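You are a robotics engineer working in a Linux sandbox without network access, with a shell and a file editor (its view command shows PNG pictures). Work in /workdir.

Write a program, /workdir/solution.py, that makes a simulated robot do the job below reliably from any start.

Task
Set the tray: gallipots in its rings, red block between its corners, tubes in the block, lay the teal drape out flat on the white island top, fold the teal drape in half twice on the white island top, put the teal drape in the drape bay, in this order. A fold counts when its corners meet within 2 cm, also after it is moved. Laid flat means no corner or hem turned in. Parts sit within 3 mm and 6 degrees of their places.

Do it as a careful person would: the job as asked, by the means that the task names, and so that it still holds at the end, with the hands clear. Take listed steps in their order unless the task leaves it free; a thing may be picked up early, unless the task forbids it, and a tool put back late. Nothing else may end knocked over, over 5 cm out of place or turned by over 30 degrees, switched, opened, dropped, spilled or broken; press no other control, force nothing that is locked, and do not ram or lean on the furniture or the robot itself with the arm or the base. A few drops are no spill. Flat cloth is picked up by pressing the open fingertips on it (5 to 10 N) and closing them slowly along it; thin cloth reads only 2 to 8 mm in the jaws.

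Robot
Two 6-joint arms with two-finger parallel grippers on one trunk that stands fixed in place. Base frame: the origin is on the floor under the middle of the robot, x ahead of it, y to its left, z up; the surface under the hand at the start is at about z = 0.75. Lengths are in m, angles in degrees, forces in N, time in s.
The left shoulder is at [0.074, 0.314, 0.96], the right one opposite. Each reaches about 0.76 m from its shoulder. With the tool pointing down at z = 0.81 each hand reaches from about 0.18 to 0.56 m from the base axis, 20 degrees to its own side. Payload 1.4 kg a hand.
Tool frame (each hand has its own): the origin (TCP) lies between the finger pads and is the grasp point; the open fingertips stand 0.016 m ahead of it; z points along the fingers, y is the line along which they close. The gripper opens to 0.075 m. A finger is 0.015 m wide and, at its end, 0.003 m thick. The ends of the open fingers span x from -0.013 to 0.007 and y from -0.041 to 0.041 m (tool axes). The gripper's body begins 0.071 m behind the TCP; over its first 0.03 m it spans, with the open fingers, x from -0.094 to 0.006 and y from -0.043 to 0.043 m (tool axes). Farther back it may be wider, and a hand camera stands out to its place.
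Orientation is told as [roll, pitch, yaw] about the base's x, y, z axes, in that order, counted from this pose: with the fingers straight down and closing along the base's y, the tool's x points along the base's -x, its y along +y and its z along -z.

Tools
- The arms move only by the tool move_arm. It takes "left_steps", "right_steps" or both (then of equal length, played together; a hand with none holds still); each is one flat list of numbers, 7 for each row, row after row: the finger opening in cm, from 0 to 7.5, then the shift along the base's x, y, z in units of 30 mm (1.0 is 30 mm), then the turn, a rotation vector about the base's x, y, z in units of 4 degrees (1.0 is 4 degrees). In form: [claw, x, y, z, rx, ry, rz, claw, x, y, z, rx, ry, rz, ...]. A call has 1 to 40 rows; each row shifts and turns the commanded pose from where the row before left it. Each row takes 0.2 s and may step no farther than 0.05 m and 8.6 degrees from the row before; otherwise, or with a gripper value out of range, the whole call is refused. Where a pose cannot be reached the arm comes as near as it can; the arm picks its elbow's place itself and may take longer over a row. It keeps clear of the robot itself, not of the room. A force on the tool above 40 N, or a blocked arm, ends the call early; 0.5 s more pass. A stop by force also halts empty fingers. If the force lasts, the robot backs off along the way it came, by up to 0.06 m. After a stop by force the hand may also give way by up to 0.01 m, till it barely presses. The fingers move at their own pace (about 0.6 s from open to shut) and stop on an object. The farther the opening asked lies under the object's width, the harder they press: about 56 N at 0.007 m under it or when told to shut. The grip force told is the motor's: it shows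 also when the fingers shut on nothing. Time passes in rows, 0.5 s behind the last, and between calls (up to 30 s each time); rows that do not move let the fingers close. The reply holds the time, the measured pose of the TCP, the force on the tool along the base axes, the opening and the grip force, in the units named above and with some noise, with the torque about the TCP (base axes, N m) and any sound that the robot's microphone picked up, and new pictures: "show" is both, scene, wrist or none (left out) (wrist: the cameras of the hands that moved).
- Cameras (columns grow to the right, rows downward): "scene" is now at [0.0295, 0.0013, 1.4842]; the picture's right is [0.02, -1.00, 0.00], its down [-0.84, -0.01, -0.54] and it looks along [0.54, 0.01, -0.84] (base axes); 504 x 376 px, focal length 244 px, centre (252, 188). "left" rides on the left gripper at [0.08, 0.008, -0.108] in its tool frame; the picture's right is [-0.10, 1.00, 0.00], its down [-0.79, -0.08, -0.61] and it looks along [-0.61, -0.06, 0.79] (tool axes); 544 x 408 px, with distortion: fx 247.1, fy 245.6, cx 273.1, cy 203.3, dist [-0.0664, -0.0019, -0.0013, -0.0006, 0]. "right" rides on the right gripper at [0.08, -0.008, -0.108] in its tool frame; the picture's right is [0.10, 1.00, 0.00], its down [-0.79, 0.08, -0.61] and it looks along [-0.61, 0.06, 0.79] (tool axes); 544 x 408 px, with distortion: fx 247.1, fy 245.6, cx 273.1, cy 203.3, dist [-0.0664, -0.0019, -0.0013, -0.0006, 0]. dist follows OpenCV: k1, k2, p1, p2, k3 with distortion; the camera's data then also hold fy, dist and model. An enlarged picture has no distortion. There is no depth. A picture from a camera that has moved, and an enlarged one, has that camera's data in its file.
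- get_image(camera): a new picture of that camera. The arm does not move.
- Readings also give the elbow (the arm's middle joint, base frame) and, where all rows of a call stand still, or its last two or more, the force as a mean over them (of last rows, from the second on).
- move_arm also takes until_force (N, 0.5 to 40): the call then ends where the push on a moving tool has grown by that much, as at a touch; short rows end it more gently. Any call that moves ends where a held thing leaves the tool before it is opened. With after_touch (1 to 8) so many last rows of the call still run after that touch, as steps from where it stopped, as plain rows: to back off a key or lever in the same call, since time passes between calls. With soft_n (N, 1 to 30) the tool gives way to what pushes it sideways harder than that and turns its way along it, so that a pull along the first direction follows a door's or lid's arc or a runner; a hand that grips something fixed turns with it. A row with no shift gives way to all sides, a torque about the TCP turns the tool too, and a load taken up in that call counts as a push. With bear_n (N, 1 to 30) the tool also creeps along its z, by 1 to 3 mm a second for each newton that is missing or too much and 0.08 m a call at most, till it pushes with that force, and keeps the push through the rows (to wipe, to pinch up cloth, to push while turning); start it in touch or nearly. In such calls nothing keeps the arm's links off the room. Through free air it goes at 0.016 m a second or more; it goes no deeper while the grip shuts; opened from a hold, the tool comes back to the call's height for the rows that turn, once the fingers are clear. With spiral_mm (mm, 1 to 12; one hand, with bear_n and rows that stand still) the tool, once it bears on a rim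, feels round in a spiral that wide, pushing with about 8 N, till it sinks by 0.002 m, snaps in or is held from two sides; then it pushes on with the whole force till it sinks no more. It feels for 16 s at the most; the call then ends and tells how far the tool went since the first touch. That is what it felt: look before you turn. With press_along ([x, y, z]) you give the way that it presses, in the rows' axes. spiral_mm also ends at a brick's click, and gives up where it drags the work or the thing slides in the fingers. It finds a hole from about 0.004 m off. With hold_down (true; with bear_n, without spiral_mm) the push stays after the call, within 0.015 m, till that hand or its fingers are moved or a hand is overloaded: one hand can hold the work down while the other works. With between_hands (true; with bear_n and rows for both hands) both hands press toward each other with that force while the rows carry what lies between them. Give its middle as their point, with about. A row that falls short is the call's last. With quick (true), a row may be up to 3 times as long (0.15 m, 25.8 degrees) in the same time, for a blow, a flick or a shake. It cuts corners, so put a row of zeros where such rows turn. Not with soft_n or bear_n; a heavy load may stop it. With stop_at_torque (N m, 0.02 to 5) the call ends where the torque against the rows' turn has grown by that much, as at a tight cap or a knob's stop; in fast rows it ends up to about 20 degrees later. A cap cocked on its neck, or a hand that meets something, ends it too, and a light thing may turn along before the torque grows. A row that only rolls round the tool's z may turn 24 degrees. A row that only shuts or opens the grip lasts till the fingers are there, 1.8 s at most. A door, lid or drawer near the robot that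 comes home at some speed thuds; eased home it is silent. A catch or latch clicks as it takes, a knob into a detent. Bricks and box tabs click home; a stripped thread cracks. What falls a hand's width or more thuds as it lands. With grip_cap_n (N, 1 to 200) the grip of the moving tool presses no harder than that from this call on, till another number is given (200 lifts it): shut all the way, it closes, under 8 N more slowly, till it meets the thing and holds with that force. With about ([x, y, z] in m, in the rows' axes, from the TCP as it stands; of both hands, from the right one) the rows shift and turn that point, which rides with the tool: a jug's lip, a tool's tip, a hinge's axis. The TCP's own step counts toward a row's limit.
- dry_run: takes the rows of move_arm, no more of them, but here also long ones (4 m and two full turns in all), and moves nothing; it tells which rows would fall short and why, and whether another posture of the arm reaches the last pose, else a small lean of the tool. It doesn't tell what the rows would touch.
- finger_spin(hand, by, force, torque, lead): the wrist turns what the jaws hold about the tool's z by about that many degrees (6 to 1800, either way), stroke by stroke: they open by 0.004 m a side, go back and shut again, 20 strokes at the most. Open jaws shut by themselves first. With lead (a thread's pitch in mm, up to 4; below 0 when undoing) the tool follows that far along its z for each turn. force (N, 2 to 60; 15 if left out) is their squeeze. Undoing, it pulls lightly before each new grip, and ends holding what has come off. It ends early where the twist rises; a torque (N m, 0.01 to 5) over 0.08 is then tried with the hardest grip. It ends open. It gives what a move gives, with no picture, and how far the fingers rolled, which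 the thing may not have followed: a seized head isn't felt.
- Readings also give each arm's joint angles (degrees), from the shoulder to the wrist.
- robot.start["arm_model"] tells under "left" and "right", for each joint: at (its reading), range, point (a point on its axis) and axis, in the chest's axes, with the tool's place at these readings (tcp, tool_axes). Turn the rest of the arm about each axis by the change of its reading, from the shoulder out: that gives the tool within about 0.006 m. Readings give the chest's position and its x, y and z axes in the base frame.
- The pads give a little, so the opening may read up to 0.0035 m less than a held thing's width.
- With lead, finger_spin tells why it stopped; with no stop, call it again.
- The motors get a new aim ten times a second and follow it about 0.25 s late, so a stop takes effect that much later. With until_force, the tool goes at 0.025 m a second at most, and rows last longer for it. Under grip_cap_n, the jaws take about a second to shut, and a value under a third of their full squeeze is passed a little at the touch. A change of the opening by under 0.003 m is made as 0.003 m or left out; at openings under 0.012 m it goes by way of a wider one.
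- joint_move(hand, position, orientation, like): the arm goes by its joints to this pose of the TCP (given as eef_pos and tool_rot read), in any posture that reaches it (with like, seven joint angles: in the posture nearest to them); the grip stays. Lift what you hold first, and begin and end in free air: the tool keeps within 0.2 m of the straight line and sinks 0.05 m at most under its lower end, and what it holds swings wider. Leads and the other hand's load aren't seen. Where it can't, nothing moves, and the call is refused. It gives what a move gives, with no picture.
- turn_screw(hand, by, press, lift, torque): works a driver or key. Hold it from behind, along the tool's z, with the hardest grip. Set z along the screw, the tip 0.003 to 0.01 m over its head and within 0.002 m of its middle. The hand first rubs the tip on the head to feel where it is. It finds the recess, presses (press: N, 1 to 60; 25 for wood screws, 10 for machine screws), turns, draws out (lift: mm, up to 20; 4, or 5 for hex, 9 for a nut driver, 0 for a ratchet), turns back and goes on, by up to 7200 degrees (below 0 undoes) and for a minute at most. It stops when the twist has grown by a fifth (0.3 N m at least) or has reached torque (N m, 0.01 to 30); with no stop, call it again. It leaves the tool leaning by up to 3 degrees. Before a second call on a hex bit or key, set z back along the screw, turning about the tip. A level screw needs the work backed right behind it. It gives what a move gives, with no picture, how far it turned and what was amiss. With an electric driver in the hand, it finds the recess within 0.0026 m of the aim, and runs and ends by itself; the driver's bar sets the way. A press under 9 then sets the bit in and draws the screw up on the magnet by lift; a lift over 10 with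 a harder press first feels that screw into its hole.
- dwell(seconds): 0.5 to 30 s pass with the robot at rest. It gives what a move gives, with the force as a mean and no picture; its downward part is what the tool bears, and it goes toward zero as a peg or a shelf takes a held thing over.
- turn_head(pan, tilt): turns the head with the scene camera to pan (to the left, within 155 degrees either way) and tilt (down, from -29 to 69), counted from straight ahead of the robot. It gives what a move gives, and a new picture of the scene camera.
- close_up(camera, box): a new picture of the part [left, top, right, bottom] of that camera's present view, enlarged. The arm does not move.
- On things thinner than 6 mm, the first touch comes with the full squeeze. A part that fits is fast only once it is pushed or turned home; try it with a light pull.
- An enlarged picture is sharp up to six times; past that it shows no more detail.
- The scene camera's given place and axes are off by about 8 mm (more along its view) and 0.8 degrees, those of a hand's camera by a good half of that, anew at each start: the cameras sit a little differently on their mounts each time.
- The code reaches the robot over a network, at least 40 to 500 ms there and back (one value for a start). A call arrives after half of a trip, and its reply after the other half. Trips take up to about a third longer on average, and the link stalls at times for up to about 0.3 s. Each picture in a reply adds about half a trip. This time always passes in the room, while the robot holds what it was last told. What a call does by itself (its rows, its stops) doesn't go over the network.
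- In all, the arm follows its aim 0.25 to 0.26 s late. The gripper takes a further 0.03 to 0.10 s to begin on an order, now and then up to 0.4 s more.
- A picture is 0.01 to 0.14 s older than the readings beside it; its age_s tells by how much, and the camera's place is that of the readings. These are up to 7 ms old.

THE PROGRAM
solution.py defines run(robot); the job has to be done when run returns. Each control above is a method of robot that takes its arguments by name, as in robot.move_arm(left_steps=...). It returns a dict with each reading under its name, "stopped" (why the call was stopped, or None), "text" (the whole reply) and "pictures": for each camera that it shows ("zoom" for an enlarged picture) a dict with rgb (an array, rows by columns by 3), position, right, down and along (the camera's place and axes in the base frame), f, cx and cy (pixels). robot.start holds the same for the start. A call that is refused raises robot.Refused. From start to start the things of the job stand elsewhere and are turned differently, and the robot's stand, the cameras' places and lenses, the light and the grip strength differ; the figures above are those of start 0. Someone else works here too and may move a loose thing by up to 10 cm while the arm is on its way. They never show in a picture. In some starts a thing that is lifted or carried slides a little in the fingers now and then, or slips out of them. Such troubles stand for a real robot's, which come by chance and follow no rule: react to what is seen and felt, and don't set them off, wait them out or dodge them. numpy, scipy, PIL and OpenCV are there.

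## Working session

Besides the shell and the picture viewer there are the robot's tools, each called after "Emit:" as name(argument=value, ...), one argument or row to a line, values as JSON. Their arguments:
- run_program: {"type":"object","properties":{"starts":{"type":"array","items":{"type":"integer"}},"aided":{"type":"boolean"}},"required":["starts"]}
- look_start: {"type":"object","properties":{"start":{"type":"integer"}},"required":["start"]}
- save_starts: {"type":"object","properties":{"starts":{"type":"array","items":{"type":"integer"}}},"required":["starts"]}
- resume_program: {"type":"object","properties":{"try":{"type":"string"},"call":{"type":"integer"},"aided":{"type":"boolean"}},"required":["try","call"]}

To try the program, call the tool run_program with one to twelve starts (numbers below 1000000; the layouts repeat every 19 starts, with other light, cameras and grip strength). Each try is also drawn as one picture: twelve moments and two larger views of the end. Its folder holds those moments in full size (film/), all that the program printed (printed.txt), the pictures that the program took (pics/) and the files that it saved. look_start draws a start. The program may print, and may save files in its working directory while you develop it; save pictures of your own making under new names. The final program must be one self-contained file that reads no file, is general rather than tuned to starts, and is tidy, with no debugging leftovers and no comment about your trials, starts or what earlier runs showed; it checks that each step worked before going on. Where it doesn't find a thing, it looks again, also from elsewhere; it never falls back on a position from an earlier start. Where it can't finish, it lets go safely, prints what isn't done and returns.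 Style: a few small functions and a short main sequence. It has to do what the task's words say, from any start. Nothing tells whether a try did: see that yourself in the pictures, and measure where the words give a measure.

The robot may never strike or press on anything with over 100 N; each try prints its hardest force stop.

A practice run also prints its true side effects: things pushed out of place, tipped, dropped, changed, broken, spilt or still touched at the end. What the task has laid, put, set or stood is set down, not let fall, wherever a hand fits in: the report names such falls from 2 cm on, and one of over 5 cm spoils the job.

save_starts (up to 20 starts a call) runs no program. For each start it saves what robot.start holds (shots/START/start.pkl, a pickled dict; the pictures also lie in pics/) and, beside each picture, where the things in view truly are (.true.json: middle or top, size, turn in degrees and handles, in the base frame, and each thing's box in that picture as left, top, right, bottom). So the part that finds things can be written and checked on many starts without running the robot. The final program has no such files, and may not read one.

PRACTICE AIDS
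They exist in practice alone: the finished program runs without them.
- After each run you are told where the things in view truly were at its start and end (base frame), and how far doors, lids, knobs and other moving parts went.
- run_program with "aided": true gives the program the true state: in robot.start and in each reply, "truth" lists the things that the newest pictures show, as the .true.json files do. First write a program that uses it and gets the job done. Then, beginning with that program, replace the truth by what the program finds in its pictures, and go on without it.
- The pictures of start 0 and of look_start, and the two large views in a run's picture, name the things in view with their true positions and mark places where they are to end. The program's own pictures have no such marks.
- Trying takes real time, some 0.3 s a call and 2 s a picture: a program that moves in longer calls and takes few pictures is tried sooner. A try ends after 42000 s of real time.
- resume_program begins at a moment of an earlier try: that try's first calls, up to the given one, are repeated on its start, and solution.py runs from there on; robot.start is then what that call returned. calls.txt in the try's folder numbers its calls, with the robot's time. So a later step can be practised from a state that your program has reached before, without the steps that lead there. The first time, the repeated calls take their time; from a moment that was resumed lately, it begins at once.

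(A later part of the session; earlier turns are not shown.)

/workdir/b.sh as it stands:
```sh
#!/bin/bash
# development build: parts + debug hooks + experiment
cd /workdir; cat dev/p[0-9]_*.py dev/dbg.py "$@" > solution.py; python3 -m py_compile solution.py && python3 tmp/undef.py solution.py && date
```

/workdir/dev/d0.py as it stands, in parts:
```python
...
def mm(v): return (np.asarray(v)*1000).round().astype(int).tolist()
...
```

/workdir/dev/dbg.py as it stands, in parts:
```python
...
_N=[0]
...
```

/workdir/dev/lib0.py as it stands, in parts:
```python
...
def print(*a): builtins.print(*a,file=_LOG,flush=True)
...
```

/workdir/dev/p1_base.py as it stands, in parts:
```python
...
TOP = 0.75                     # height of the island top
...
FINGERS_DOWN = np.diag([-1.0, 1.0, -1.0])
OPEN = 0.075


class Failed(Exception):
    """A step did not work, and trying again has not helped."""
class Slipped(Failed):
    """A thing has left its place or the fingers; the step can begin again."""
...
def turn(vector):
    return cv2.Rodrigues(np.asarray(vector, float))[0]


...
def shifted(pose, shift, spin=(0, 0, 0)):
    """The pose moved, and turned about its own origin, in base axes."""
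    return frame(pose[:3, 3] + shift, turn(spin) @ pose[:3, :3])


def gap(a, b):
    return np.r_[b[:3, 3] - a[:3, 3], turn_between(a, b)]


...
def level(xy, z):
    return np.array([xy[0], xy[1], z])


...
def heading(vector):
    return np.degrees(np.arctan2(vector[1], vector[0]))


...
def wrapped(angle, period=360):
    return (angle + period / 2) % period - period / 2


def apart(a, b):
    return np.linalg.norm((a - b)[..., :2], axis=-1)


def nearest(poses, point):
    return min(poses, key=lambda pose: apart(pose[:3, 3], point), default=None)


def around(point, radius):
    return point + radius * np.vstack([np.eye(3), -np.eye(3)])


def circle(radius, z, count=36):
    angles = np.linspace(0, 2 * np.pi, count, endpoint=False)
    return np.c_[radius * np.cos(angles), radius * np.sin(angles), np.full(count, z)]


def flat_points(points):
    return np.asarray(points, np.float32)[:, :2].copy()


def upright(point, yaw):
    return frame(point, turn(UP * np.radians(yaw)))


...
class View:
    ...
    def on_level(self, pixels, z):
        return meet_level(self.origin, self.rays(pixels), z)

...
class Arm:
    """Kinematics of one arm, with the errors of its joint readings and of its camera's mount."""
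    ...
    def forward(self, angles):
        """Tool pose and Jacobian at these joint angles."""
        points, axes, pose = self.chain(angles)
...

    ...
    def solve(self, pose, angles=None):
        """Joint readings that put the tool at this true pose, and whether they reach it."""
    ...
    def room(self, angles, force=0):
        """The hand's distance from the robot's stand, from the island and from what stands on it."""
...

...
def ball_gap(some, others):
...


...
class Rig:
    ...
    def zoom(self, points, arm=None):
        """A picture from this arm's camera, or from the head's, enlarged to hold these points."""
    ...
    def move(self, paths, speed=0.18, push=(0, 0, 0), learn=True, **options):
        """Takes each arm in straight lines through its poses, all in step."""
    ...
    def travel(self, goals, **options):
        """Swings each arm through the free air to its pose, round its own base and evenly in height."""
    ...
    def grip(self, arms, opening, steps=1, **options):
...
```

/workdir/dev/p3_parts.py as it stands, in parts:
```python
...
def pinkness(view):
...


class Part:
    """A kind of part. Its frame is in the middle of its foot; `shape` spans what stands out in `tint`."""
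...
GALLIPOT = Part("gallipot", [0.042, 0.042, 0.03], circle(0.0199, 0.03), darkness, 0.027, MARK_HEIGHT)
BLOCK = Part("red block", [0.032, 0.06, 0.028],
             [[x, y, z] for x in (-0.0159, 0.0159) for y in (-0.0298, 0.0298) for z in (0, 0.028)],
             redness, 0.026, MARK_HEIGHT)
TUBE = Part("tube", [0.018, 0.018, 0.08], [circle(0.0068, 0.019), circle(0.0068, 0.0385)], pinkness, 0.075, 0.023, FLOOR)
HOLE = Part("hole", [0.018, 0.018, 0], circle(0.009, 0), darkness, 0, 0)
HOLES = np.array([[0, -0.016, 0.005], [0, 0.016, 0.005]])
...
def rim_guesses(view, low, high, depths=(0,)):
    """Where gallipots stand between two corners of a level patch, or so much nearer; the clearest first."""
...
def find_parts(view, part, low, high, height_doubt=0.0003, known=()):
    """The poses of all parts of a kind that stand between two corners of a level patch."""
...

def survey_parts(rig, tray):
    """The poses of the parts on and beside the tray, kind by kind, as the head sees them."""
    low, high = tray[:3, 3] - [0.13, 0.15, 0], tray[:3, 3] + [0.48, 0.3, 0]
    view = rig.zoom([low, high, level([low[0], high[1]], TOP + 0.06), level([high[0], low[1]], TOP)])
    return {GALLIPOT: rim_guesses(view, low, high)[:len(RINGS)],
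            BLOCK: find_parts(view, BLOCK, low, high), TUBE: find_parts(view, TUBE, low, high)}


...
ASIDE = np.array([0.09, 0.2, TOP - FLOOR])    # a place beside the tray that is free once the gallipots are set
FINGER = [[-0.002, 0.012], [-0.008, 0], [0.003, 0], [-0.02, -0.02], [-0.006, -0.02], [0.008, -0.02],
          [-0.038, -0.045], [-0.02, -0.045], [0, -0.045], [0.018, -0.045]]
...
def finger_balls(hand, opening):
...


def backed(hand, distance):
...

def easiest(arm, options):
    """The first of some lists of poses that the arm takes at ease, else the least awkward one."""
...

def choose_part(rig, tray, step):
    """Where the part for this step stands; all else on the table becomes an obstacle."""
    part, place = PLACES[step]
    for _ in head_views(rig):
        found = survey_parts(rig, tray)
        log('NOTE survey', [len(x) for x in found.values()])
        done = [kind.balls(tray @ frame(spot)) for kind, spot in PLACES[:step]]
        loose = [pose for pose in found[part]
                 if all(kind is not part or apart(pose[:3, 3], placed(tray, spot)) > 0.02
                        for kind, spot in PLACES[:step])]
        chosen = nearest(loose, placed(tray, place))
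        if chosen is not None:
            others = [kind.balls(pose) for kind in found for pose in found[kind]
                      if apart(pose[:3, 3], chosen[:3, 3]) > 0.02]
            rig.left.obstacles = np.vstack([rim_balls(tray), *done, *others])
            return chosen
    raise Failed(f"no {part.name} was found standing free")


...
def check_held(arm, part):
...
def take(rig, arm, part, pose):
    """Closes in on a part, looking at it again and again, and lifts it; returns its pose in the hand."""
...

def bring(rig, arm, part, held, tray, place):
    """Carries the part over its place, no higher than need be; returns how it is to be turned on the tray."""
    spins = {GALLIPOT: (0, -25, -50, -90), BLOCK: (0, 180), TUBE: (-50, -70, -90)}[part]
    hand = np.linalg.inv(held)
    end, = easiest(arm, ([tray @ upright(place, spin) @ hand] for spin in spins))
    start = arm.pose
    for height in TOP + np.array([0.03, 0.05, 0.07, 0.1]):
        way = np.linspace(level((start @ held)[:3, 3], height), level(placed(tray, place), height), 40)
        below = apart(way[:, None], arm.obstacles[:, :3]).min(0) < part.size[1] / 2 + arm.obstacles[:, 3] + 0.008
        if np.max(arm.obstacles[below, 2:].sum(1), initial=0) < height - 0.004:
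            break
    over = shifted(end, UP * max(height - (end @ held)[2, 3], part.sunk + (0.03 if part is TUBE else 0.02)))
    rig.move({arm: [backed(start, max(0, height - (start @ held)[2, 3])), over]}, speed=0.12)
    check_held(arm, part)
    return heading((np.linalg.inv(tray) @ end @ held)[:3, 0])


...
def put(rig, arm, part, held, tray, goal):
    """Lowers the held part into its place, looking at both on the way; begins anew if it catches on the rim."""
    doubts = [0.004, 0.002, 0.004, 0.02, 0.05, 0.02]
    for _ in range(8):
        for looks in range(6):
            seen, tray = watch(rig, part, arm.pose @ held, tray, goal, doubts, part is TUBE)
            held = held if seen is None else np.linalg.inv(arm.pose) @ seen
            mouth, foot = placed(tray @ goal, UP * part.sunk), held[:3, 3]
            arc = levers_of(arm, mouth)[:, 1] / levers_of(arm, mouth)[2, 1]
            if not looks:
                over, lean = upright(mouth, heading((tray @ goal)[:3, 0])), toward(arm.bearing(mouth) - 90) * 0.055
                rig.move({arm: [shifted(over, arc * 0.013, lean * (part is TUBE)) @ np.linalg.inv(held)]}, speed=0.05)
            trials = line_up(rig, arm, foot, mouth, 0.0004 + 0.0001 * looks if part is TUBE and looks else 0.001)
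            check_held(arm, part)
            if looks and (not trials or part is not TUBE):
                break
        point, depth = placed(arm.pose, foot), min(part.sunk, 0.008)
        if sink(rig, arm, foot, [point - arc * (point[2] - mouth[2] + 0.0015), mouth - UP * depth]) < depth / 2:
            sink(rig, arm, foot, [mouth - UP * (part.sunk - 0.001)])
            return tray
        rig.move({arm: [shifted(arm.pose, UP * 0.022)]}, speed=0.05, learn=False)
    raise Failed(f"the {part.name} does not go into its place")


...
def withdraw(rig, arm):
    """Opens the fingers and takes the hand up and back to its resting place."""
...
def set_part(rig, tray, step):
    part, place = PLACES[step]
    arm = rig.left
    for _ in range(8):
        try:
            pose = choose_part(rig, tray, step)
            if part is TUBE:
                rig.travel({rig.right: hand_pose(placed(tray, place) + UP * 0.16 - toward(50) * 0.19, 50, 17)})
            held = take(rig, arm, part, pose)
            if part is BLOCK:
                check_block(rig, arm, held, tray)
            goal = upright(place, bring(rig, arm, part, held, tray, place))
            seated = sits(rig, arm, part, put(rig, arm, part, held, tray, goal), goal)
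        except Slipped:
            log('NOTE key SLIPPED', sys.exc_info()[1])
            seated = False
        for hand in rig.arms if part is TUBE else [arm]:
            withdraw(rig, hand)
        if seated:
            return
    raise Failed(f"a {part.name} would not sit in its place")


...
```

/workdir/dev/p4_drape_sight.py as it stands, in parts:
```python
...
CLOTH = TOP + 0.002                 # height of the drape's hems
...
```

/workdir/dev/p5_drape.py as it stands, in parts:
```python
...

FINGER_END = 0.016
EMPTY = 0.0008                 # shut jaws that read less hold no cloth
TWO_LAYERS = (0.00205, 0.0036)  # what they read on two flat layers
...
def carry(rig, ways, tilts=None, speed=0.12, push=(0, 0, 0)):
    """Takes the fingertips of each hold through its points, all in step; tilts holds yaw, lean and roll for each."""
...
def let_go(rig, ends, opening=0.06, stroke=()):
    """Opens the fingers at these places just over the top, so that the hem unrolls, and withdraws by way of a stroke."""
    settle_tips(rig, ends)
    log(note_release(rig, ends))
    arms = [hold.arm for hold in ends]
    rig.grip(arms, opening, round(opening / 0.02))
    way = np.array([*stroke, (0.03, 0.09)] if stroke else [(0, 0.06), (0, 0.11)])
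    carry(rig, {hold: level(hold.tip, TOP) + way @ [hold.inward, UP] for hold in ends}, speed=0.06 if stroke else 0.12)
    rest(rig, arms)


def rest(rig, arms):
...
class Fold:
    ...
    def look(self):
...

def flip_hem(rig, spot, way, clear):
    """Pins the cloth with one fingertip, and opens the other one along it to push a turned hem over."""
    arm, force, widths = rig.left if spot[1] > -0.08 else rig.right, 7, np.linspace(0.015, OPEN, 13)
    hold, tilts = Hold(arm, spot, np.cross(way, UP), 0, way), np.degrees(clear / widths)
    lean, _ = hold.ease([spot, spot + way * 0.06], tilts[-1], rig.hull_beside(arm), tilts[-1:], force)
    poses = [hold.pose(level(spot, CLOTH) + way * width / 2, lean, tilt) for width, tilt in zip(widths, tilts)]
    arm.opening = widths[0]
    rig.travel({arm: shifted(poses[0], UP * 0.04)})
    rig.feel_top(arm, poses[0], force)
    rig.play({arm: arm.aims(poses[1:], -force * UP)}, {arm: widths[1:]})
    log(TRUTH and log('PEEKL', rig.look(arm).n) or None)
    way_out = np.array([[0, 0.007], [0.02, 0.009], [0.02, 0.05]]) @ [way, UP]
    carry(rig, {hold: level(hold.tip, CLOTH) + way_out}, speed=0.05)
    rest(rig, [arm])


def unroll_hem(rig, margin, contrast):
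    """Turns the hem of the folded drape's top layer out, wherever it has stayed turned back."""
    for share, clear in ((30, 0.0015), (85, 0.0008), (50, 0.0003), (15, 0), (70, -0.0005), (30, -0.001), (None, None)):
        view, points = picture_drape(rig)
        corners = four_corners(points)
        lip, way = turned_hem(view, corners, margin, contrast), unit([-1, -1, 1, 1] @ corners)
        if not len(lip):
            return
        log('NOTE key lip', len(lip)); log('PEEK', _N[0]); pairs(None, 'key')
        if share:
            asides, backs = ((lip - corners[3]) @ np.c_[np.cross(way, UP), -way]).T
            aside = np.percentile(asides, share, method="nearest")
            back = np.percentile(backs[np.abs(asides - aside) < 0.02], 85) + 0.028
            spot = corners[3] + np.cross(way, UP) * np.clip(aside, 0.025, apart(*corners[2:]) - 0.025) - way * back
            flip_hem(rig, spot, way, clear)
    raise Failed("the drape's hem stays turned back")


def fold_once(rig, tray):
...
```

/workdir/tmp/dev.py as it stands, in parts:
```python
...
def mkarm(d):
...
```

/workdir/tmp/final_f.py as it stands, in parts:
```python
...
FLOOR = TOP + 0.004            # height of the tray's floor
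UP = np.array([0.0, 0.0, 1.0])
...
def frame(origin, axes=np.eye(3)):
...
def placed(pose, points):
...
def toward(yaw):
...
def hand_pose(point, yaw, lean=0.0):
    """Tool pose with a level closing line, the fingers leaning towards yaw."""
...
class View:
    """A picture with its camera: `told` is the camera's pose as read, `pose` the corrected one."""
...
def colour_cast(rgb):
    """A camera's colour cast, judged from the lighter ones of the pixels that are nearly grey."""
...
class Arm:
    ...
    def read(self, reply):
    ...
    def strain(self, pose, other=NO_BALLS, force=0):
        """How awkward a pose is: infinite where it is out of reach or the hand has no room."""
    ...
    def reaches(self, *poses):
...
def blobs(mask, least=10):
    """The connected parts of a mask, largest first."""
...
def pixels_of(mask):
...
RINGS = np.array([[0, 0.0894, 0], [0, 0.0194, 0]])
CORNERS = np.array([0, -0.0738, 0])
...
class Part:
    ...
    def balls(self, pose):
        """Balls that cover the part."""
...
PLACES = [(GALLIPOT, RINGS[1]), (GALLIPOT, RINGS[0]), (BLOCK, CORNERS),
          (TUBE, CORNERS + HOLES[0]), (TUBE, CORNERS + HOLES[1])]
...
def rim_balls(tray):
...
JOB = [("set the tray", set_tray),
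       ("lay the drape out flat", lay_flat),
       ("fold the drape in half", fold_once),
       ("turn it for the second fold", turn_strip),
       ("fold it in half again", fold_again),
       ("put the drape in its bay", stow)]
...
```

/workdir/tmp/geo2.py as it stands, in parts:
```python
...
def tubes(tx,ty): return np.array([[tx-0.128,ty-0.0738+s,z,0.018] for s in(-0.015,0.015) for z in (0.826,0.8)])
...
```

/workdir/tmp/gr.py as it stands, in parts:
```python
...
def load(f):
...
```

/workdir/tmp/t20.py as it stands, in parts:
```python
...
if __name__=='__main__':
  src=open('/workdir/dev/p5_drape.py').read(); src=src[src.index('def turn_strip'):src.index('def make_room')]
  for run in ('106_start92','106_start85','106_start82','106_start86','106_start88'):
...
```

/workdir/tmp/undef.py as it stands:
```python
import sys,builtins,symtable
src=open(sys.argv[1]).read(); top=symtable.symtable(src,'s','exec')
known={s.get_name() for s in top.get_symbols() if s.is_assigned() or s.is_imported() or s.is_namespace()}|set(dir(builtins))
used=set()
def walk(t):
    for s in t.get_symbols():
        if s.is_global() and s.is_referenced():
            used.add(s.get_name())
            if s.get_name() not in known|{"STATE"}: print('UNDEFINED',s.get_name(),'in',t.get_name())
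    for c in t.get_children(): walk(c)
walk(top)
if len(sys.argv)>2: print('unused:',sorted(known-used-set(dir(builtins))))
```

View /workdir/tmp/m.png

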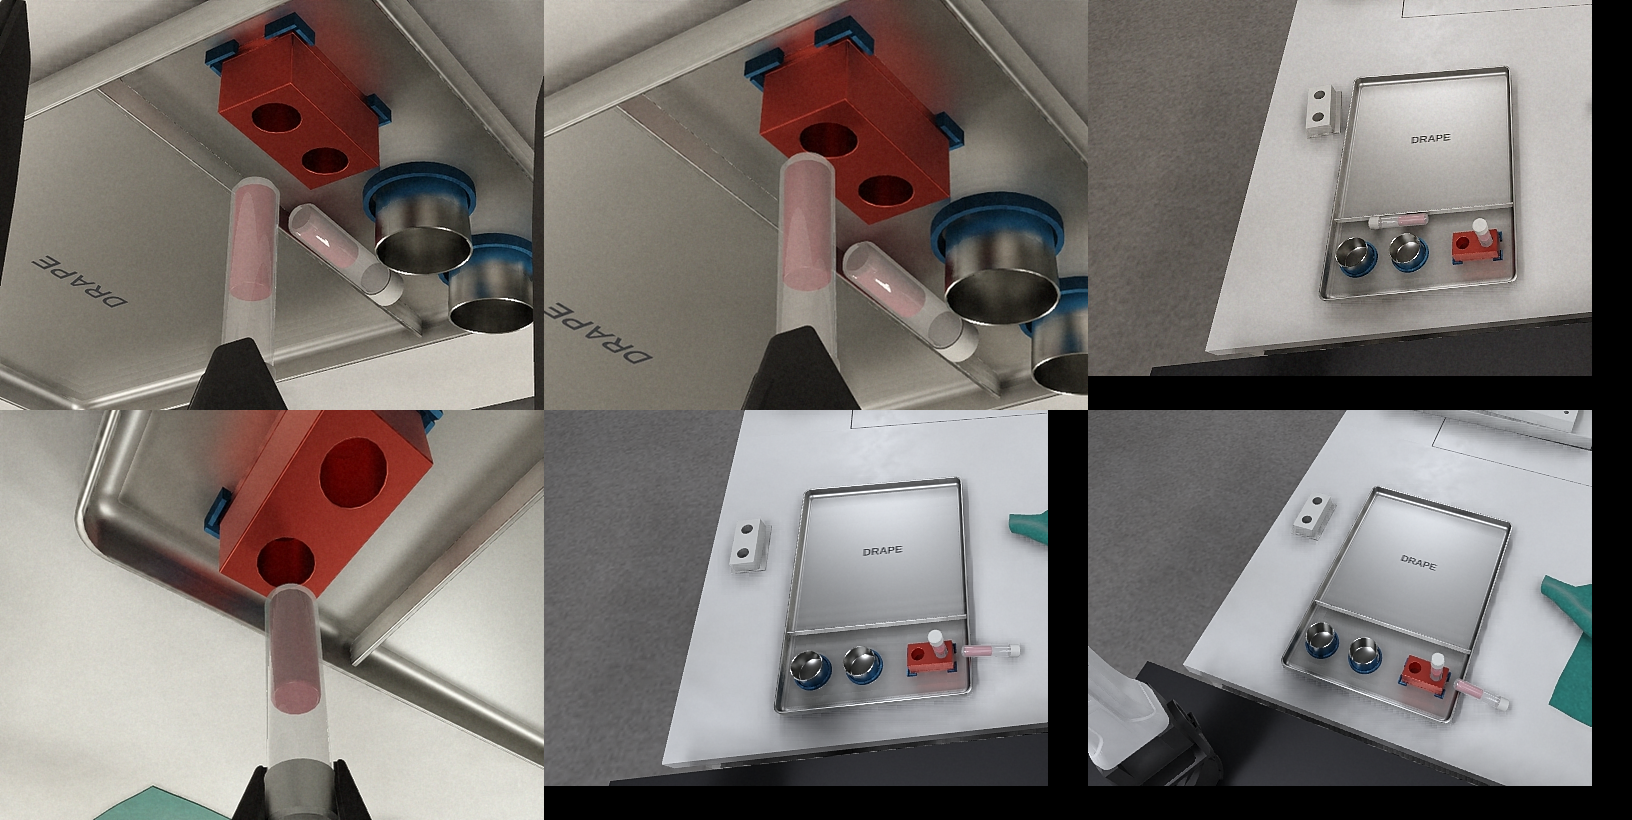

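```bash
cd /workdir && cat > tmp/tu.py <<'E'
exec(open('/workdir/tmp/dev.py').read())
def log(*a): pass
st=pickle.load(open('/workdir/runs/166_start211/fold_once.pkl','rb'))
arm=mkarm(st['arms'][0]); arm.offsets=arm.offsets*0
print(np.degrees(arm.limits).round())
T=[(.428,.18),(.428,.13),(.478,.23),(.478,.13),(.428,.08),(.428,.23)]
def pose(p,yaw,lean): return hand_pose(p,yaw,lean)@frame([0,0,-0.008])
def rng(p,yaw):
    ok=[l for l in range(-60,76,6) if arm.reaches(pose(p,yaw,l))]
    return (min(ok),max(ok)) if ok else (99,-99)
for place in ([0.15,0.03,0],[0.13,0.05,0],[0.06,0.2,-0.004],[0.02,0.2,-0.004]):
  for yaw in (-120,-90,-60,-30,0,30,60,90):
    R=[]
    for x,y in T:
        tray=frame([x-0.1277,y,FLOOR])
        arm.obstacles=np.vstack([rim_balls(tray),*(part.balls(tray@frame(pl)) for part,pl in PLACES[:4])])
        p=placed(tray,place); w=toward(yaw)
        R.append([rng(p+w*0.052+UP*0.009,yaw)[0],rng(p-w*0.052+UP*0.009,yaw)[1],*rng(p+UP*0.074,yaw)])
    R=np.array(R); print(place,yaw,'lying',R[:,0].max(),R[:,1].min(),'standing',R[:,2].max(),R[:,3].min(), 'ahead',R[:,3].min()-R[:,0].max(),'behind',R[:,1].min()-R[:,2].max())
E
time python3 tmp/tu.py
```

```text
[[-144.  169.]
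 [ -84.  114.]
 [  27.  171.]
 [ -84.   84.]
 [   6.  174.]
 [-114.  114.]]
[0.15, 0.03, 0] -120 lying -24 -18 standing -60 0 ahead 24 behind 42
[0.15, 0.03, 0] -90 lying -12 42 standing -18 54 ahead 66 behind 60
[0.15, 0.03, 0] -60 lying 6 42 standing 0 66 ahead 60 behind 42
[0.15, 0.03, 0] -30 lying 12 36 standing 0 60 ahead 48 behind 36
[0.15, 0.03, 0] 0 lying 12 36 standing 0 54 ahead 42 behind 36
[0.15, 0.03, 0] 30 lying 6 18 standing -6 72 ahead 66 behind 24
[0.15, 0.03, 0] 60 lying -12 36 standing -18 54 ahead 66 behind 54
[0.15, 0.03, 0] 90 lying -24 -24 standing -60 0 ahead 24 behind 36
[0.13, 0.05, 0] -120 lying -24 -30 standing -60 -6 ahead 18 behind 30
[0.13, 0.05, 0] -90 lying -24 36 standing -24 48 ahead 72 behind 60
[0.13, 0.05, 0] -60 lying 0 42 standing -6 72 ahead 72 behind 48
[0.13, 0.05, 0] -30 lying 6 36 standing -6 60 ahead 54 behind 42
[0.13, 0.05, 0] 0 lying 6 36 standing -6 60 ahead 54 behind 42
[0.13, 0.05, 0] 30 lying -6 42 standing -6 60 ahead 66 behind 48
[0.13, 0.05, 0] 60 lying -18 36 standing -18 54 ahead 72 behind 54
[0.13, 0.05, 0] 90 lying -36 -18 standing -60 0 ahead 36 behind 42
[0.06, 0.2, -0.004] -120 lying 99 -99 standing 99 -99 ahead -198 behind -198
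[0.06, 0.2, -0.004] -90 lying -24 -12 standing -54 6 ahead 30 behind 42
[0.06, 0.2, -0.004] -60 lying -30 36 standing -36 48 ahead 78 behind 72
[0.06, 0.2, -0.004] -30 lying -18 30 standing -24 60 ahead 78 behind 54
[0.06, 0.2, -0.004] 0 lying -12 12 standing -18 54 ahead 66 behind 30
[0.06, 0.2, -0.004] 30 lying -12 30 standing -12 54 ahead 66 behind 42
[0.06, 0.2, -0.004] 60 lying -18 36 standing -18 54 ahead 72 behind 54
[0.06, 0.2, -0.004] 90 lying -30 24 standing -36 36 ahead 66 behind 60
[0.02, 0.2, -0.004] -120 lying 99 -99 standing 99 -99 ahead -198 behind -198
[0.02, 0.2, -0.004] -90 lying -6 -18 standing -48 0 ahead 6 behind 30
[0.02, 0.2, -0.004] -60 lying -30 30 standing -48 42 ahead 72 behind 78
[0.02, 0.2, -0.004] -30 lying -24 0 standing -30 36 ahead 60 behind 30
[0.02, 0.2, -0.004] 0 lying -18 -12 standing -24 30 ahead 48 behind 12
[0.02, 0.2, -0.004] 30 lying -18 0 standing -18 36 ahead 54 behind 18
[0.02, 0.2, -0.004] 60 lying -24 36 standing -24 60 ahead 84 behind 60
[0.02, 0.2, -0.004] 90 lying -30 18 standing -42 30 ahead 60 behind 60
real	0m25.173s
user	0m24.435s
sys	0m0.096s
```

```bash
cd /workdir && cp dev/p3_parts.py tmp/p3_w38.py && cp dev/p5_drape.py tmp/p5_w39a.py && python3 - <<'E'
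def edit(p,pairs):
    s=open(p).read()
    for a,b in pairs:
        assert s.count(a)==1,a
        s=s.replace(a,b)
    open(p,'w').write(s)
edit('dev/p1_base.py',[("OPEN = 0.075\n","OPEN = 0.075\nFINGER_END = 0.016\n")])
edit('dev/p3_parts.py',[
('''HOLE = Part("hole"''','''BARE_TUBE = Part("tube", TUBE.size, [circle(0.0068, 0.004), circle(0.0068, 0.0385)], pinkness, 0.075, 0, FLOOR)
HOLE = Part("hole"'''),
('''def survey_parts(rig, tray):
    """The poses of the parts on and beside the tray, kind by kind, as the head sees them."""''',
'''def fallen_tubes(view, point, near, far):
    """Frames on the floor under the liquid of tubes that lie so far from a point, with x along them."""
    for blob in blobs(pinkness(view) > 0.25, 12):
        middle, sides, angle = cv2.minAreaRect(flat_points(view.on_level(pixels_of(blob), FLOOR + 0.008)))
        if 0.009 < min(sides) < 0.026 < max(sides) < 0.06 and near < apart(level(middle, 0), point) < far:
            yield upright(level(middle, FLOOR), angle + 90 * (sides[0] < sides[1]))


def survey_parts(rig, tray):
    """The poses of the parts that stand on and beside the tray, kind by kind, and those of fallen tubes."""'''),
('''    return {GALLIPOT: rim_guesses(view, low, high)[:len(RINGS)],
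            BLOCK: find_parts(view, BLOCK, low, high), TUBE: find_parts(view, TUBE, low, high)}
''','''    standing = {GALLIPOT: rim_guesses(view, low, high)[:len(RINGS)],
                BLOCK: find_parts(view, BLOCK, low, high), TUBE: find_parts(view, TUBE, low, high)}
    return standing, list(fallen_tubes(view, placed(tray, CORNERS), 0.035, 0.5))
'''),
('''FINGER = [[''','''IN_BAY = np.array([0.125, 0.05, 0])           # a free place on the tray
FINGER = [['''),
('''def choose_part(rig, tray, step):
    """Where the part for this step stands; all else on the table becomes an obstacle."""''',
'''def choose_part(rig, tray, step, misses):
    """Where the part for this step is, and whether it has fallen over; all else on the table becomes an obstacle."""'''),
("        found = survey_parts(rig, tray)\n","        found, fallen = survey_parts(rig, tray)\n"),
('''        chosen = nearest(loose, placed(tray, place))
''','''        lies = part is TUBE and len(fallen) > 0 and (misses > 2 or not loose)
        chosen = nearest(fallen if lies else loose, placed(tray, place))
'''),
('''            return chosen
    raise Failed(f"no {part.name} was found standing free")''','''            return chosen, lies
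    raise Failed(f"no free {part.name} was found")'''),
('''def bring(rig,''','''def tips_on(lying, along, yaw, lean):
    """The hand's pose with its fingertips on the floor, astride a lying tube and so far along from its liquid."""
    return lying @ hand_pose([along, 0, 0], yaw, lean) @ frame(-UP * FINGER_END)


def shift_to_tube(rig, arm, lying):
    """The motion from where a tube is thought to lie to where this hand sees it."""
    view = rig.zoom(around(lying[:3, 3], 0.06), arm)
    seen = nearest(fallen_tubes(view, lying[:3, 3], 0, 0.03), lying[:3, 3])
    log('NOTE key lying', view.n, None if seen is None else (mm(seen[:2, 3]), mm(gap(lying, seen)[:2]), round(wrapped(heading(seen[:3, 0]) - heading(lying[:3, 0]), 180))))
    if seen is None:
        raise Slipped("the tube does not lie where it was seen")
    twist = wrapped(heading(seen[:3, 0]) - heading(lying[:3, 0]), 180)
    return upright(seen[:3, 3], twist) @ frame(-lying[:3, 3])


def lower_hand(rig, arm, hand, height):
    """Brings the hand down from this height till it bears lightly."""
    rig.move({arm: [shifted(hand, UP * height), shifted(hand, UP * 0.025)]}, speed=0.12)
    rig.move({arm: [hand]}, 0.04, -2 * UP)


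def lay_in_bay(rig, arm, tray, lying):
    """Takes a fallen tube to the free place and lays it there so that either end can be gripped; returns its frame."""
    places = (tray @ upright(IN_BAY, yaw) for yaw in (-90, -80, -100, -70, 70, 60, 80))
    *_, middle = easiest(arm, ([tips_on(place, along, 0, lean) for along, lean in (*CAP_GRIPS, (0, 0))] for place in places))
    place = upright(placed(tray, IN_BAY), heading(-middle[:3, 0]))
    grasps = ([tips_on(at, 0, yaw, lean) for at, yaw in ((lying, spin), (place, 0))]
              for lean in (0, 10, -10, 20, -20, 30) for spin in (0, 180))
    hand, end, _ = easiest(arm, ([*hands, backed(hands[0], 0.1)] for hands in grasps))
    arm.opening = max((0.04, 0.032, 0.05), key=lambda width: min(0.002, ball_gap(finger_balls(hand, width), arm.obstacles)))
    rig.travel({arm: backed(hand, 0.1)})
    hand = shift_to_tube(rig, arm, lying) @ hand
    lower_hand(rig, arm, hand, 0.09)
    rig.grip([arm], 0, grip_cap_n=8)
    log('NOTE key pinched', arm.width, mm(arm.point - hand[:3, 3])); log(TRUTH and log('PEEKT', rig.look(arm).n) or None)
    rig.move({arm: [shifted(hand, UP * 0.03), backed(hand, 0.1)]}, speed=0.05)
    check_held(arm, TUBE)
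    lower_hand(rig, arm, end, 0.1)
    rig.grip([arm], 0.04, 4)
    rig.move({arm: [shifted(end, UP * 0.04)]}, speed=0.08)
    return shift_to_tube(rig, arm, place) @ place


def stand_up(rig, arm, tray, lying):
    """Feels for the capped end of a lying tube, swings it up and stands it on the free place; returns its pose."""
    for along, lean in CAP_GRIPS:
        arm.opening, hand = 0.04, tips_on(lying, along, 0, lean)
        lower_hand(rig, arm, hand, 0.04)
        rig.grip([arm], 0, grip_cap_n=20)
        tube = lying @ frame([-np.sign(along) * 0.021, 0, 0.008], turn([0, np.sign(along) * np.pi / 2, 0]))
        grasp = np.linalg.inv(tube) @ frame(level(arm.point, hand[2, 3]), arm.pose[:3, :3])
        log('NOTE key cap', along, arm.width, mm(arm.point - hand[:3, 3]))
        rig.move({arm: [shifted(hand, UP * 0.04)]}, speed=0.08)
        if arm.width > 0.01:
            break
    check_held(arm, TUBE)
    hands = (tray @ upright(IN_BAY, yaw) @ grasp for yaw in heading(lying[:3, 0]) + np.array([0, 15, -15, 30, -30, 45, -45]))
    hand, *_ = easiest(arm, ([hand, shifted(hand, UP * 0.035), backed(hand, 0.06)] for hand in hands))
    lower_hand(rig, arm, hand, 0.035)
    log('NOTE key stand', mm(arm.point - hand[:3, 3]), np.degrees(gap(hand, arm.pose)[3:]).round(1)); log(TRUTH and log('PEEKT', rig.look(arm).n, tubes()) or None)
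    rig.grip([arm], 0.04, 4)
    rig.move({arm: [backed(hand, 0.06)]}, speed=0.06)
    log(TRUTH and log('PEEKT', rig.look(arm).n, tubes()) or None)
    return tray @ frame(IN_BAY)


def bring(rig,'''),
('''IN_BAY = np''','''CAP_GRIPS = ((0.047, -22), (-0.047, 34))      # where the cap of a lying tube may be, and the hand's lean for it
IN_BAY = np'''),
('''    for _ in range(8):
        try:
            pose = choose_part(rig, tray, step)
''','''    for misses in range(8):
        try:
            pose, fallen = choose_part(rig, tray, step, misses)
            if fallen:
                pose = stand_up(rig, arm, tray, lay_in_bay(rig, arm, tray, pose))
'''),
("            held = take(rig, arm, part, pose)\n","            held = take(rig, arm, BARE_TUBE if fallen else part, pose)\n"),
])
edit('dev/p5_drape.py',[("FINGER_END = 0.016\n",""),
('''    carry(rig, {hold: level(hold.tip, TOP) + way @ [hold.inward, UP] for hold in ends}, speed=0.06 if stroke else 0.12)
    rest(rig, arms)
''','''    leave(rig, {hold: level(hold.tip, TOP) + way @ [hold.inward, UP] for hold in ends}, 0.06 if stroke else 0.12)


def leave(rig, ways, speed):
    """Takes empty hands to rest through these places, or straight up from where they are held up."""
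    try:
        carry(rig, ways, speed=speed)
    except Failed:
        for hold in reversed(ways):
            withdraw(rig, hold.arm)
    else:
        rest(rig, [hold.arm for hold in ways])
'''),
('''    arms = [hold.arm for hold in ends]
    rig.grip(arms, opening,''','''    rig.grip([hold.arm for hold in ends], opening,'''),
('''    carry(rig, {hold: level(hold.tip, CLOTH) + way_out}, speed=0.05)
    rest(rig, [arm])
''','''    leave(rig, {hold: level(hold.tip, CLOTH) + way_out}, 0.05)
'''),
("            flip_hem(rig, spot, way, clear)","            flip_hem(rig, spot, toward(max(0, heading(way))), clear)"),
("((30, 0.0015), (85, 0.0008),","((30, 0.0025), (85, 0.001),"),
])
E
cat > tmp/tu2.py <<'E'
exec(open('/workdir/tmp/dev.py').read())
import json
def log(*a): pass
TRUTH={}; mm=lambda v:0
st=pickle.load(open('/workdir/runs/166_start211/fold_once.pkl','rb'))
class Fake(Rig):
    def __init__(s):
        s.arms=s.left,s.right=[mkarm(d) for d in st['arms']]; s.worst=0; s.low=1
    def play(s,aims,openings=None,**k):
        for a in aims:
            if openings: a.opening=openings[a][-1]; a.width=(s.widths.pop(0) if a.opening==0 else a.opening)
            else:
                s.low=min(s.low,min(a.room(q) for q in aims[a]))
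                a.angles=a.aim=a.goal; a.told=a.forward(a.angles)[0]
_a=Arm.aims
def aims(self,poses,push):
    q=self.angles
    for p in poses:
        q=self.solve(p,q)[0]; rig.worst=max(rig.worst,np.degrees(np.linalg.norm(gap(self.forward(q+self.offsets)[0],p)[3:])))
    return _a(self,poses,push)
Arm.aims=aims
def shift_to_tube(*a): return np.eye(4)
T=[(.428,.18),(.428,.13),(.478,.23),(.478,.13),(.428,.08),(.428,.23)]
rs=np.random.RandomState(0)
import traceback
for x,y in T:
    tray=frame([x-0.1277,y,FLOOR]); out=[]
    for k in range(10):
        rig=Fake(); arm=rig.left
        arm.obstacles=np.vstack([rim_balls(tray),*(part.balls(tray@frame(pl)) for part,pl in PLACES[:4])])
        f=rs.rand(); p=np.array([0.05+0.22*f,-0.08+0.28*f,0])+np.r_[rs.randn(2)*0.03,0]; p[0]=max(p[0],.05)
        rig.widths=[.016]+[0]*(k%2)+[.018]; yaw=rs.rand()*180
        try: stand_up(rig,arm,tray,lay_in_bay(rig,arm,tray,tray@upright(p,yaw))); out.append(f'{rig.worst:.0f}/{rig.low*1000:.0f}')
        except Failed as e: fr=traceback.extract_tb(e.__traceback__)[1]; out.append(f'F:{fr.name}:{fr.line[:14]}{(p[:2]*1000).round()}{yaw:.0f}')
    print(x,y,out)
E
python3 tmp/tu2.py
```

```text
0.428 0.18 ['F:lay_in_bay:[193. 120.]98', '0/6', 'F:lay_in_bay:[300. 175.]95', '0/6', '0/1', '0/6', '0/1', '0/6', '0/1', '0/6']
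0.428 0.13 ['0/1', '0/7', '0/1', '0/7', '0/1', '0/7', 'F:lay_in_bay:[247. 154.]109', '0/5', '0/1', '0/7']
0.478 0.23 ['0/-2', '0/6', '0/-2', 'F:lay_in_bay:[160.  35.]103', '0/-2', '0/3', 'F:lay_in_bay:[273. 173.]125', 'F:lay_in_bay:[228. 123.]116', '0/-2', '0/4']
0.478 0.13 ['0/-2', 'F:lay_in_bay:[215. 120.]78', '0/-2', '0/5', 'F:lay_in_bay:[206. 121.]111', '0/5', 'F:lay_in_bay:[145.  21.]82', '0/5', '0/-2', '0/5']
0.428 0.08 ['F:lay_in_bay:[277. 250.]106', '0/-3', '0/-1', '0/-3', 'F:lay_in_bay:[139.  12.]82', '0/-3', '0/-0', '0/-3', '0/-0', '0/-3']
0.428 0.23 ['0/1', '0/9', '0/1', '0/9', '0/1', '0/9', '0/1', '0/9', '0/1', '0/9']
```

```bash
cd /workdir && cat > tmp/edit.py <<'E'
def edit(p,pairs):
    import glob
    p,=glob.glob(f'/workdir/dev/{p}_*.py'); s=open(p).read()
    for a,b in pairs:
        assert s.count(a)==1,a
        s=s.replace(a,b)
    open(p,'w').write(s)
E
python3 - <<'E'
exec(open('tmp/edit.py').read())
edit('p3',[
('''    grasps = ([tips_on(at, 0, yaw, lean) for at, yaw in ((lying, spin), (place, 0))]
              for lean in (0, 10, -10, 20, -20, 30) for spin in (0, 180))
''','''    grasps = ([tips_on(shifted(lying, 0, lying[:3, 0] * roll), 0, spin, lean), tips_on(place, 0, 0, lean)]
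              for roll in (0, 0.25, -0.25, 0.5, -0.5) for lean in (0, 10, -10, 20, -20, 30) for spin in (0, 180))
''')])
E
python3 tmp/tu2.py
cat > dev/e51.py <<'E'
def tubes(): return [(mm(t['centre']),t['tilt']) for t in TRUTH['flushing tube']]
_bring=bring; DROPPED=[]
def bring(rig,arm,part,held,tray,place):
    if part is TUBE and tuple(place) not in DROPPED:
        DROPPED.append(tuple(place)); f=np.random.uniform(0.3,1.0)
        p=arm.point; q=placed(tray,place); bearing=arm.bearing
        end=shifted(arm.pose,level((q-p)*f,0.015),UP*np.radians(-55)*f)
        rig.move({arm:[end]},speed=0.12); rig.grip([arm],0.03); rig.move({arm:[shifted(end,UP*0.04)]},speed=0.2)
        rig.look(arm); log('NOTE key DROP',round(f,2),tubes()); raise Slipped('test')
    return _bring(rig,arm,part,held,tray,place)
_lay=lay_in_bay
def lay_in_bay(rig,arm,tray,lying):
    log('NOTE key fallen',_N[0],mm(lying[:2,3]),round(heading(lying[:3,0])),tubes()); return _lay(rig,arm,tray,lying)
JOB[:]=JOB[:1]
E
./b.sh dev/d0.py dev/e51.py
```

```text
0.428 0.18 ['F:lay_in_bay:[193. 120.]98', '0/6', 'F:lay_in_bay:[300. 175.]95', '0/6', '0/1', '0/6', '0/1', '0/6', '0/1', '0/6']
0.428 0.13 ['0/1', '0/7', '0/1', '0/7', '0/1', '0/7', 'F:lay_in_bay:[247. 154.]109', '0/5', '0/1', '0/7']
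0.478 0.23 ['0/-2', '0/6', '0/-2', 'F:lay_in_bay:[160.  35.]103', '0/-2', '0/3', 'F:lay_in_bay:[273. 173.]125', 'F:lay_in_bay:[228. 123.]116', '0/-2', '0/6']
0.478 0.13 ['0/-2', '0/5', '0/-2', '0/5', 'F:lay_in_bay:[206. 121.]111', '0/5', 'F:lay_in_bay:[145.  21.]82', '0/5', '0/-2', '0/5']
0.428 0.08 ['F:lay_in_bay:[277. 250.]106', '0/-3', '0/-1', '0/-3', 'F:lay_in_bay:[139.  12.]82', '0/-3', '0/-0', '0/-3', '0/-0', '0/-3']
0.428 0.23 ['0/1', '0/9', '0/1', '0/9', '0/1', '0/9', '0/1', '0/9', '0/1', '0/9']
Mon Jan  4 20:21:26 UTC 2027
```

```bash
cd /workdir && cat > tmp/tu3.py <<'E'
exec(open('/workdir/tmp/dev.py').read())
st=pickle.load(open('/workdir/runs/166_start211/fold_once.pkl','rb')); arm=mkarm(st['arms'][0])
tray=frame([.478-0.1277,.23,FLOOR]); arm.obstacles=np.vstack([rim_balls(tray),*(part.balls(tray@frame(pl)) for part,pl in PLACES[:4])])
lying=tray@upright([.16,.035,0],103)
for roll in (0,.25,-.25,.5,-.5):
  for spin in (0,180):
    r=[]
    for lean in (-20,-10,0,10,20,30):
        h=tips_on(shifted(lying,0,lying[:3,0]*roll),0,spin,lean); r.append((round(arm.strain(h),0),round(arm.strain(backed(h,.1)),0),round(arm.strain(backed(h,.06)),0)))
    h=tips_on(shifted(lying,0,lying[:3,0]*roll),0,spin,0)
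    print(roll,spin,np.array(r).ravel(),np.degrees(arm.solve(h)[0]).round())
E
python3 tmp/tu3.py; sed -i 's/{fr.line\[:14\]}/{fr.lineno}/' tmp/tu2.py; python3 tmp/tu2.py | head -3; cat dev/p[123]_*.py | grep -n "easiest(arm\|rig.travel\|lower_hand"
```

```text
0 0 [ 0.  0.  0.  0.  0.  0.  0.  0.  0.  0.  0.  0. inf inf inf inf inf inf] [ -1.  49.  83.  51.  88. 103.]
0 180 [ 0. inf inf  0. inf  0.  0.  0.  0.  0.  0.  0.  0.  0.  0.  0.  0.  0.] [ 10.  55.  72.  56.  88. -66.]
0.25 0 [ 0. inf  0.  0. inf inf  0. inf inf inf inf inf inf inf inf inf inf inf] [ -2.  65.  53.  78.  85. 101.]
0.25 180 [inf inf inf inf inf inf inf inf inf  5. inf inf  0. inf inf  0. inf inf] [  8.  75.  34.  84.  83. -69.]
-0.25 0 [ 0.  0.  0.  0.  0.  0.  0.  0.  0.  0.  0.  0. inf inf inf inf inf inf] [  0.  39. 104.  26.  91. 104.]
-0.25 180 [0 0 0 0 0 0 0 0 0 0 0 0 0 0 0 0 0 0] [ 12.  44.  94.  31.  94. -65.]
0.5 0 [inf inf inf inf inf inf inf inf inf inf inf inf inf inf inf inf inf inf] [ -3.  92.  27.  84.  83. 100.]
0.5 180 [inf inf inf inf inf inf inf inf inf inf inf inf inf inf inf inf inf inf] [  6.  97.  27.  84.  79. -72.]
-0.5 0 [inf  0.  0.  0.  0.  0.  0.  0.  0.  0. inf  0. inf inf inf inf inf inf] [  2.  34. 121.  -1.  95. 104.]
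-0.5 180 [0 0 0 0 0 0 0 0 0 0 0 0 0 0 0 0 0 0] [ 15.  39. 112.   6. 100. -64.]
0.428 0.18 ['F:lay_in_bay:1068[193. 120.]98', '0/6', 'F:lay_in_bay:1068[300. 175.]95', '0/6', '0/1', '0/6', '0/1', '0/6', '0/1', '0/6']
0.428 0.13 ['0/1', '0/7', '0/1', '0/7', '0/1', '0/7', 'F:lay_in_bay:1068[247. 154.]109', '0/5', '0/1', '0/7']
0.478 0.23 ['0/-2', '0/6', '0/-2', 'F:lay_in_bay:1068[160.  35.]103', '0/-2', '0/3', 'F:lay_in_bay:1068[273. 173.]125', 'F:lay_in_bay:1068[228. 123.]116', '0/-2', '0/6']
717:    rig.travel({arm: rest_pose(arm) for arm in rig.arms})
729:            rig.travel({arm: pose})
740:        rig.travel({arm: rest_pose(arm)})
946:def easiest(arm, options):
993:    return easiest(arm, ([hand, shifted(hand, UP * 0.04), backed(hand, 0.09)] for hand in free))[0]
1005:    rig.travel({arm: backed(hand, 0.09)})
1046:def lower_hand(rig, arm, hand, height):
1055:    *_, middle = easiest(arm, ([tips_on(place, along, 0, lean) for along, lean in (*CAP_GRIPS, (0, 0))] for place in places))
1059:    hand, end, _ = easiest(arm, ([*hands, backed(hands[0], 0.1)] for hands in grasps))
1061:    rig.travel({arm: backed(hand, 0.1)})
1063:    lower_hand(rig, arm, hand, 0.09)
1068:    lower_hand(rig, arm, end, 0.1)
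1078:        lower_hand(rig, arm, hand, 0.04)
1088:    hand, *_ = easiest(arm, ([hand, shifted(hand, UP * 0.035), backed(hand, 0.06)] for hand in hands))
1089:    lower_hand(rig, arm, hand, 0.035)
1101:    end, = easiest(arm, ([tray @ upright(place, spin) @ hand] for spin in spins))
1270:    rig.travel({arm: rest_pose(arm)})
1282:                rig.travel({rig.right: hand_pose(placed(tray, place) + UP * 0.16 - toward(50) * 0.19, 50, 17)})
```

```bash
cd /workdir && python3 - <<'E'
exec(open('tmp/edit.py').read())
edit('p3',[
('''    rig.move({arm: [shifted(hand, UP * height), shifted(hand, UP * 0.025)]}, speed=0.12)
''','''    rig.travel({arm: shifted(hand, UP * height)})
    rig.move({arm: [shifted(hand, UP * 0.025)]}, speed=0.1)
''')])
E
python3 tmp/tu2.py; ./b.sh dev/d0.py dev/e51.py
cat > tmp/tu4.py <<'E'
exec(open('/workdir/tmp/dev.py').read())
import json
def log(*a): pass
def quality(*a): pass
def V(a,b): return b
def ld(f):
    j=json.load(open(f[:-3]+'json')); j['rgb']=cv2.imread(f)[...,::-1]
    return View(j,lambda c:c,colour_cast(cv2.imread(f.rsplit('/',1)[0]+'/'+sorted(x for x in os.listdir(f.rsplit('/',1)[0]) if x.endswith('scene.png'))[0])[...,::-1]))
import os
for run,blk in (('171_start244',[.299,.105,0]),('165_start210',[.299,.105,0])):
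    for f in sorted(glob.glob(f'/workdir/runs/{run}/pics/*zoom.png'))[-4:]:
        print(f[-12:],[(p[:2,3].round(3),round(heading(p[:3,0]))) for p in fallen_tubes(ld(f),np.array(blk),0.035,0.5)])
E
python3 tmp/tu4.py
```

```text
0.428 0.18 ['0/1', '0/6', '0/1', '0/6', '0/1', '0/6', '0/1', '0/6', '0/1', '0/6']
0.428 0.13 ['0/1', '0/7', '0/1', '0/7', '0/1', '0/7', '0/1', '0/5', '0/1', '0/7']
0.478 0.23 ['0/-2', '0/6', '0/-2', '0/6', '0/-2', '0/3', '0/-2', '0/3', '0/-2', '0/6']
0.478 0.13 ['0/-2', '0/5', '0/-2', '0/5', '0/-2', '0/5', '0/-2', '0/5', '0/-2', '0/5']
0.428 0.08 ['0/-0', '0/-3', '0/-1', '0/-3', '0/-0', '0/-3', '0/-0', '0/-3', '0/-0', '0/-3']
0.428 0.23 ['0/1', '0/9', '0/1', '0/9', '0/1', '0/9', '0/1', '0/9', '0/1', '0/9']
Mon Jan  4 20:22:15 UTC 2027
210_zoom.png [(array([0.343, 0.202]), 88)]
212_zoom.png []
214_zoom.png [(array([0.341, 0.199]), 87)]
216_zoom.png [(array([0.342, 0.203]), 90)]
215_zoom.png [(array([0.318, 0.036]), 88)]
217_zoom.png [(array([0.314, 0.033]), 91)]
219_zoom.png []
221_zoom.png [(array([0.316, 0.037]), 90)]
```

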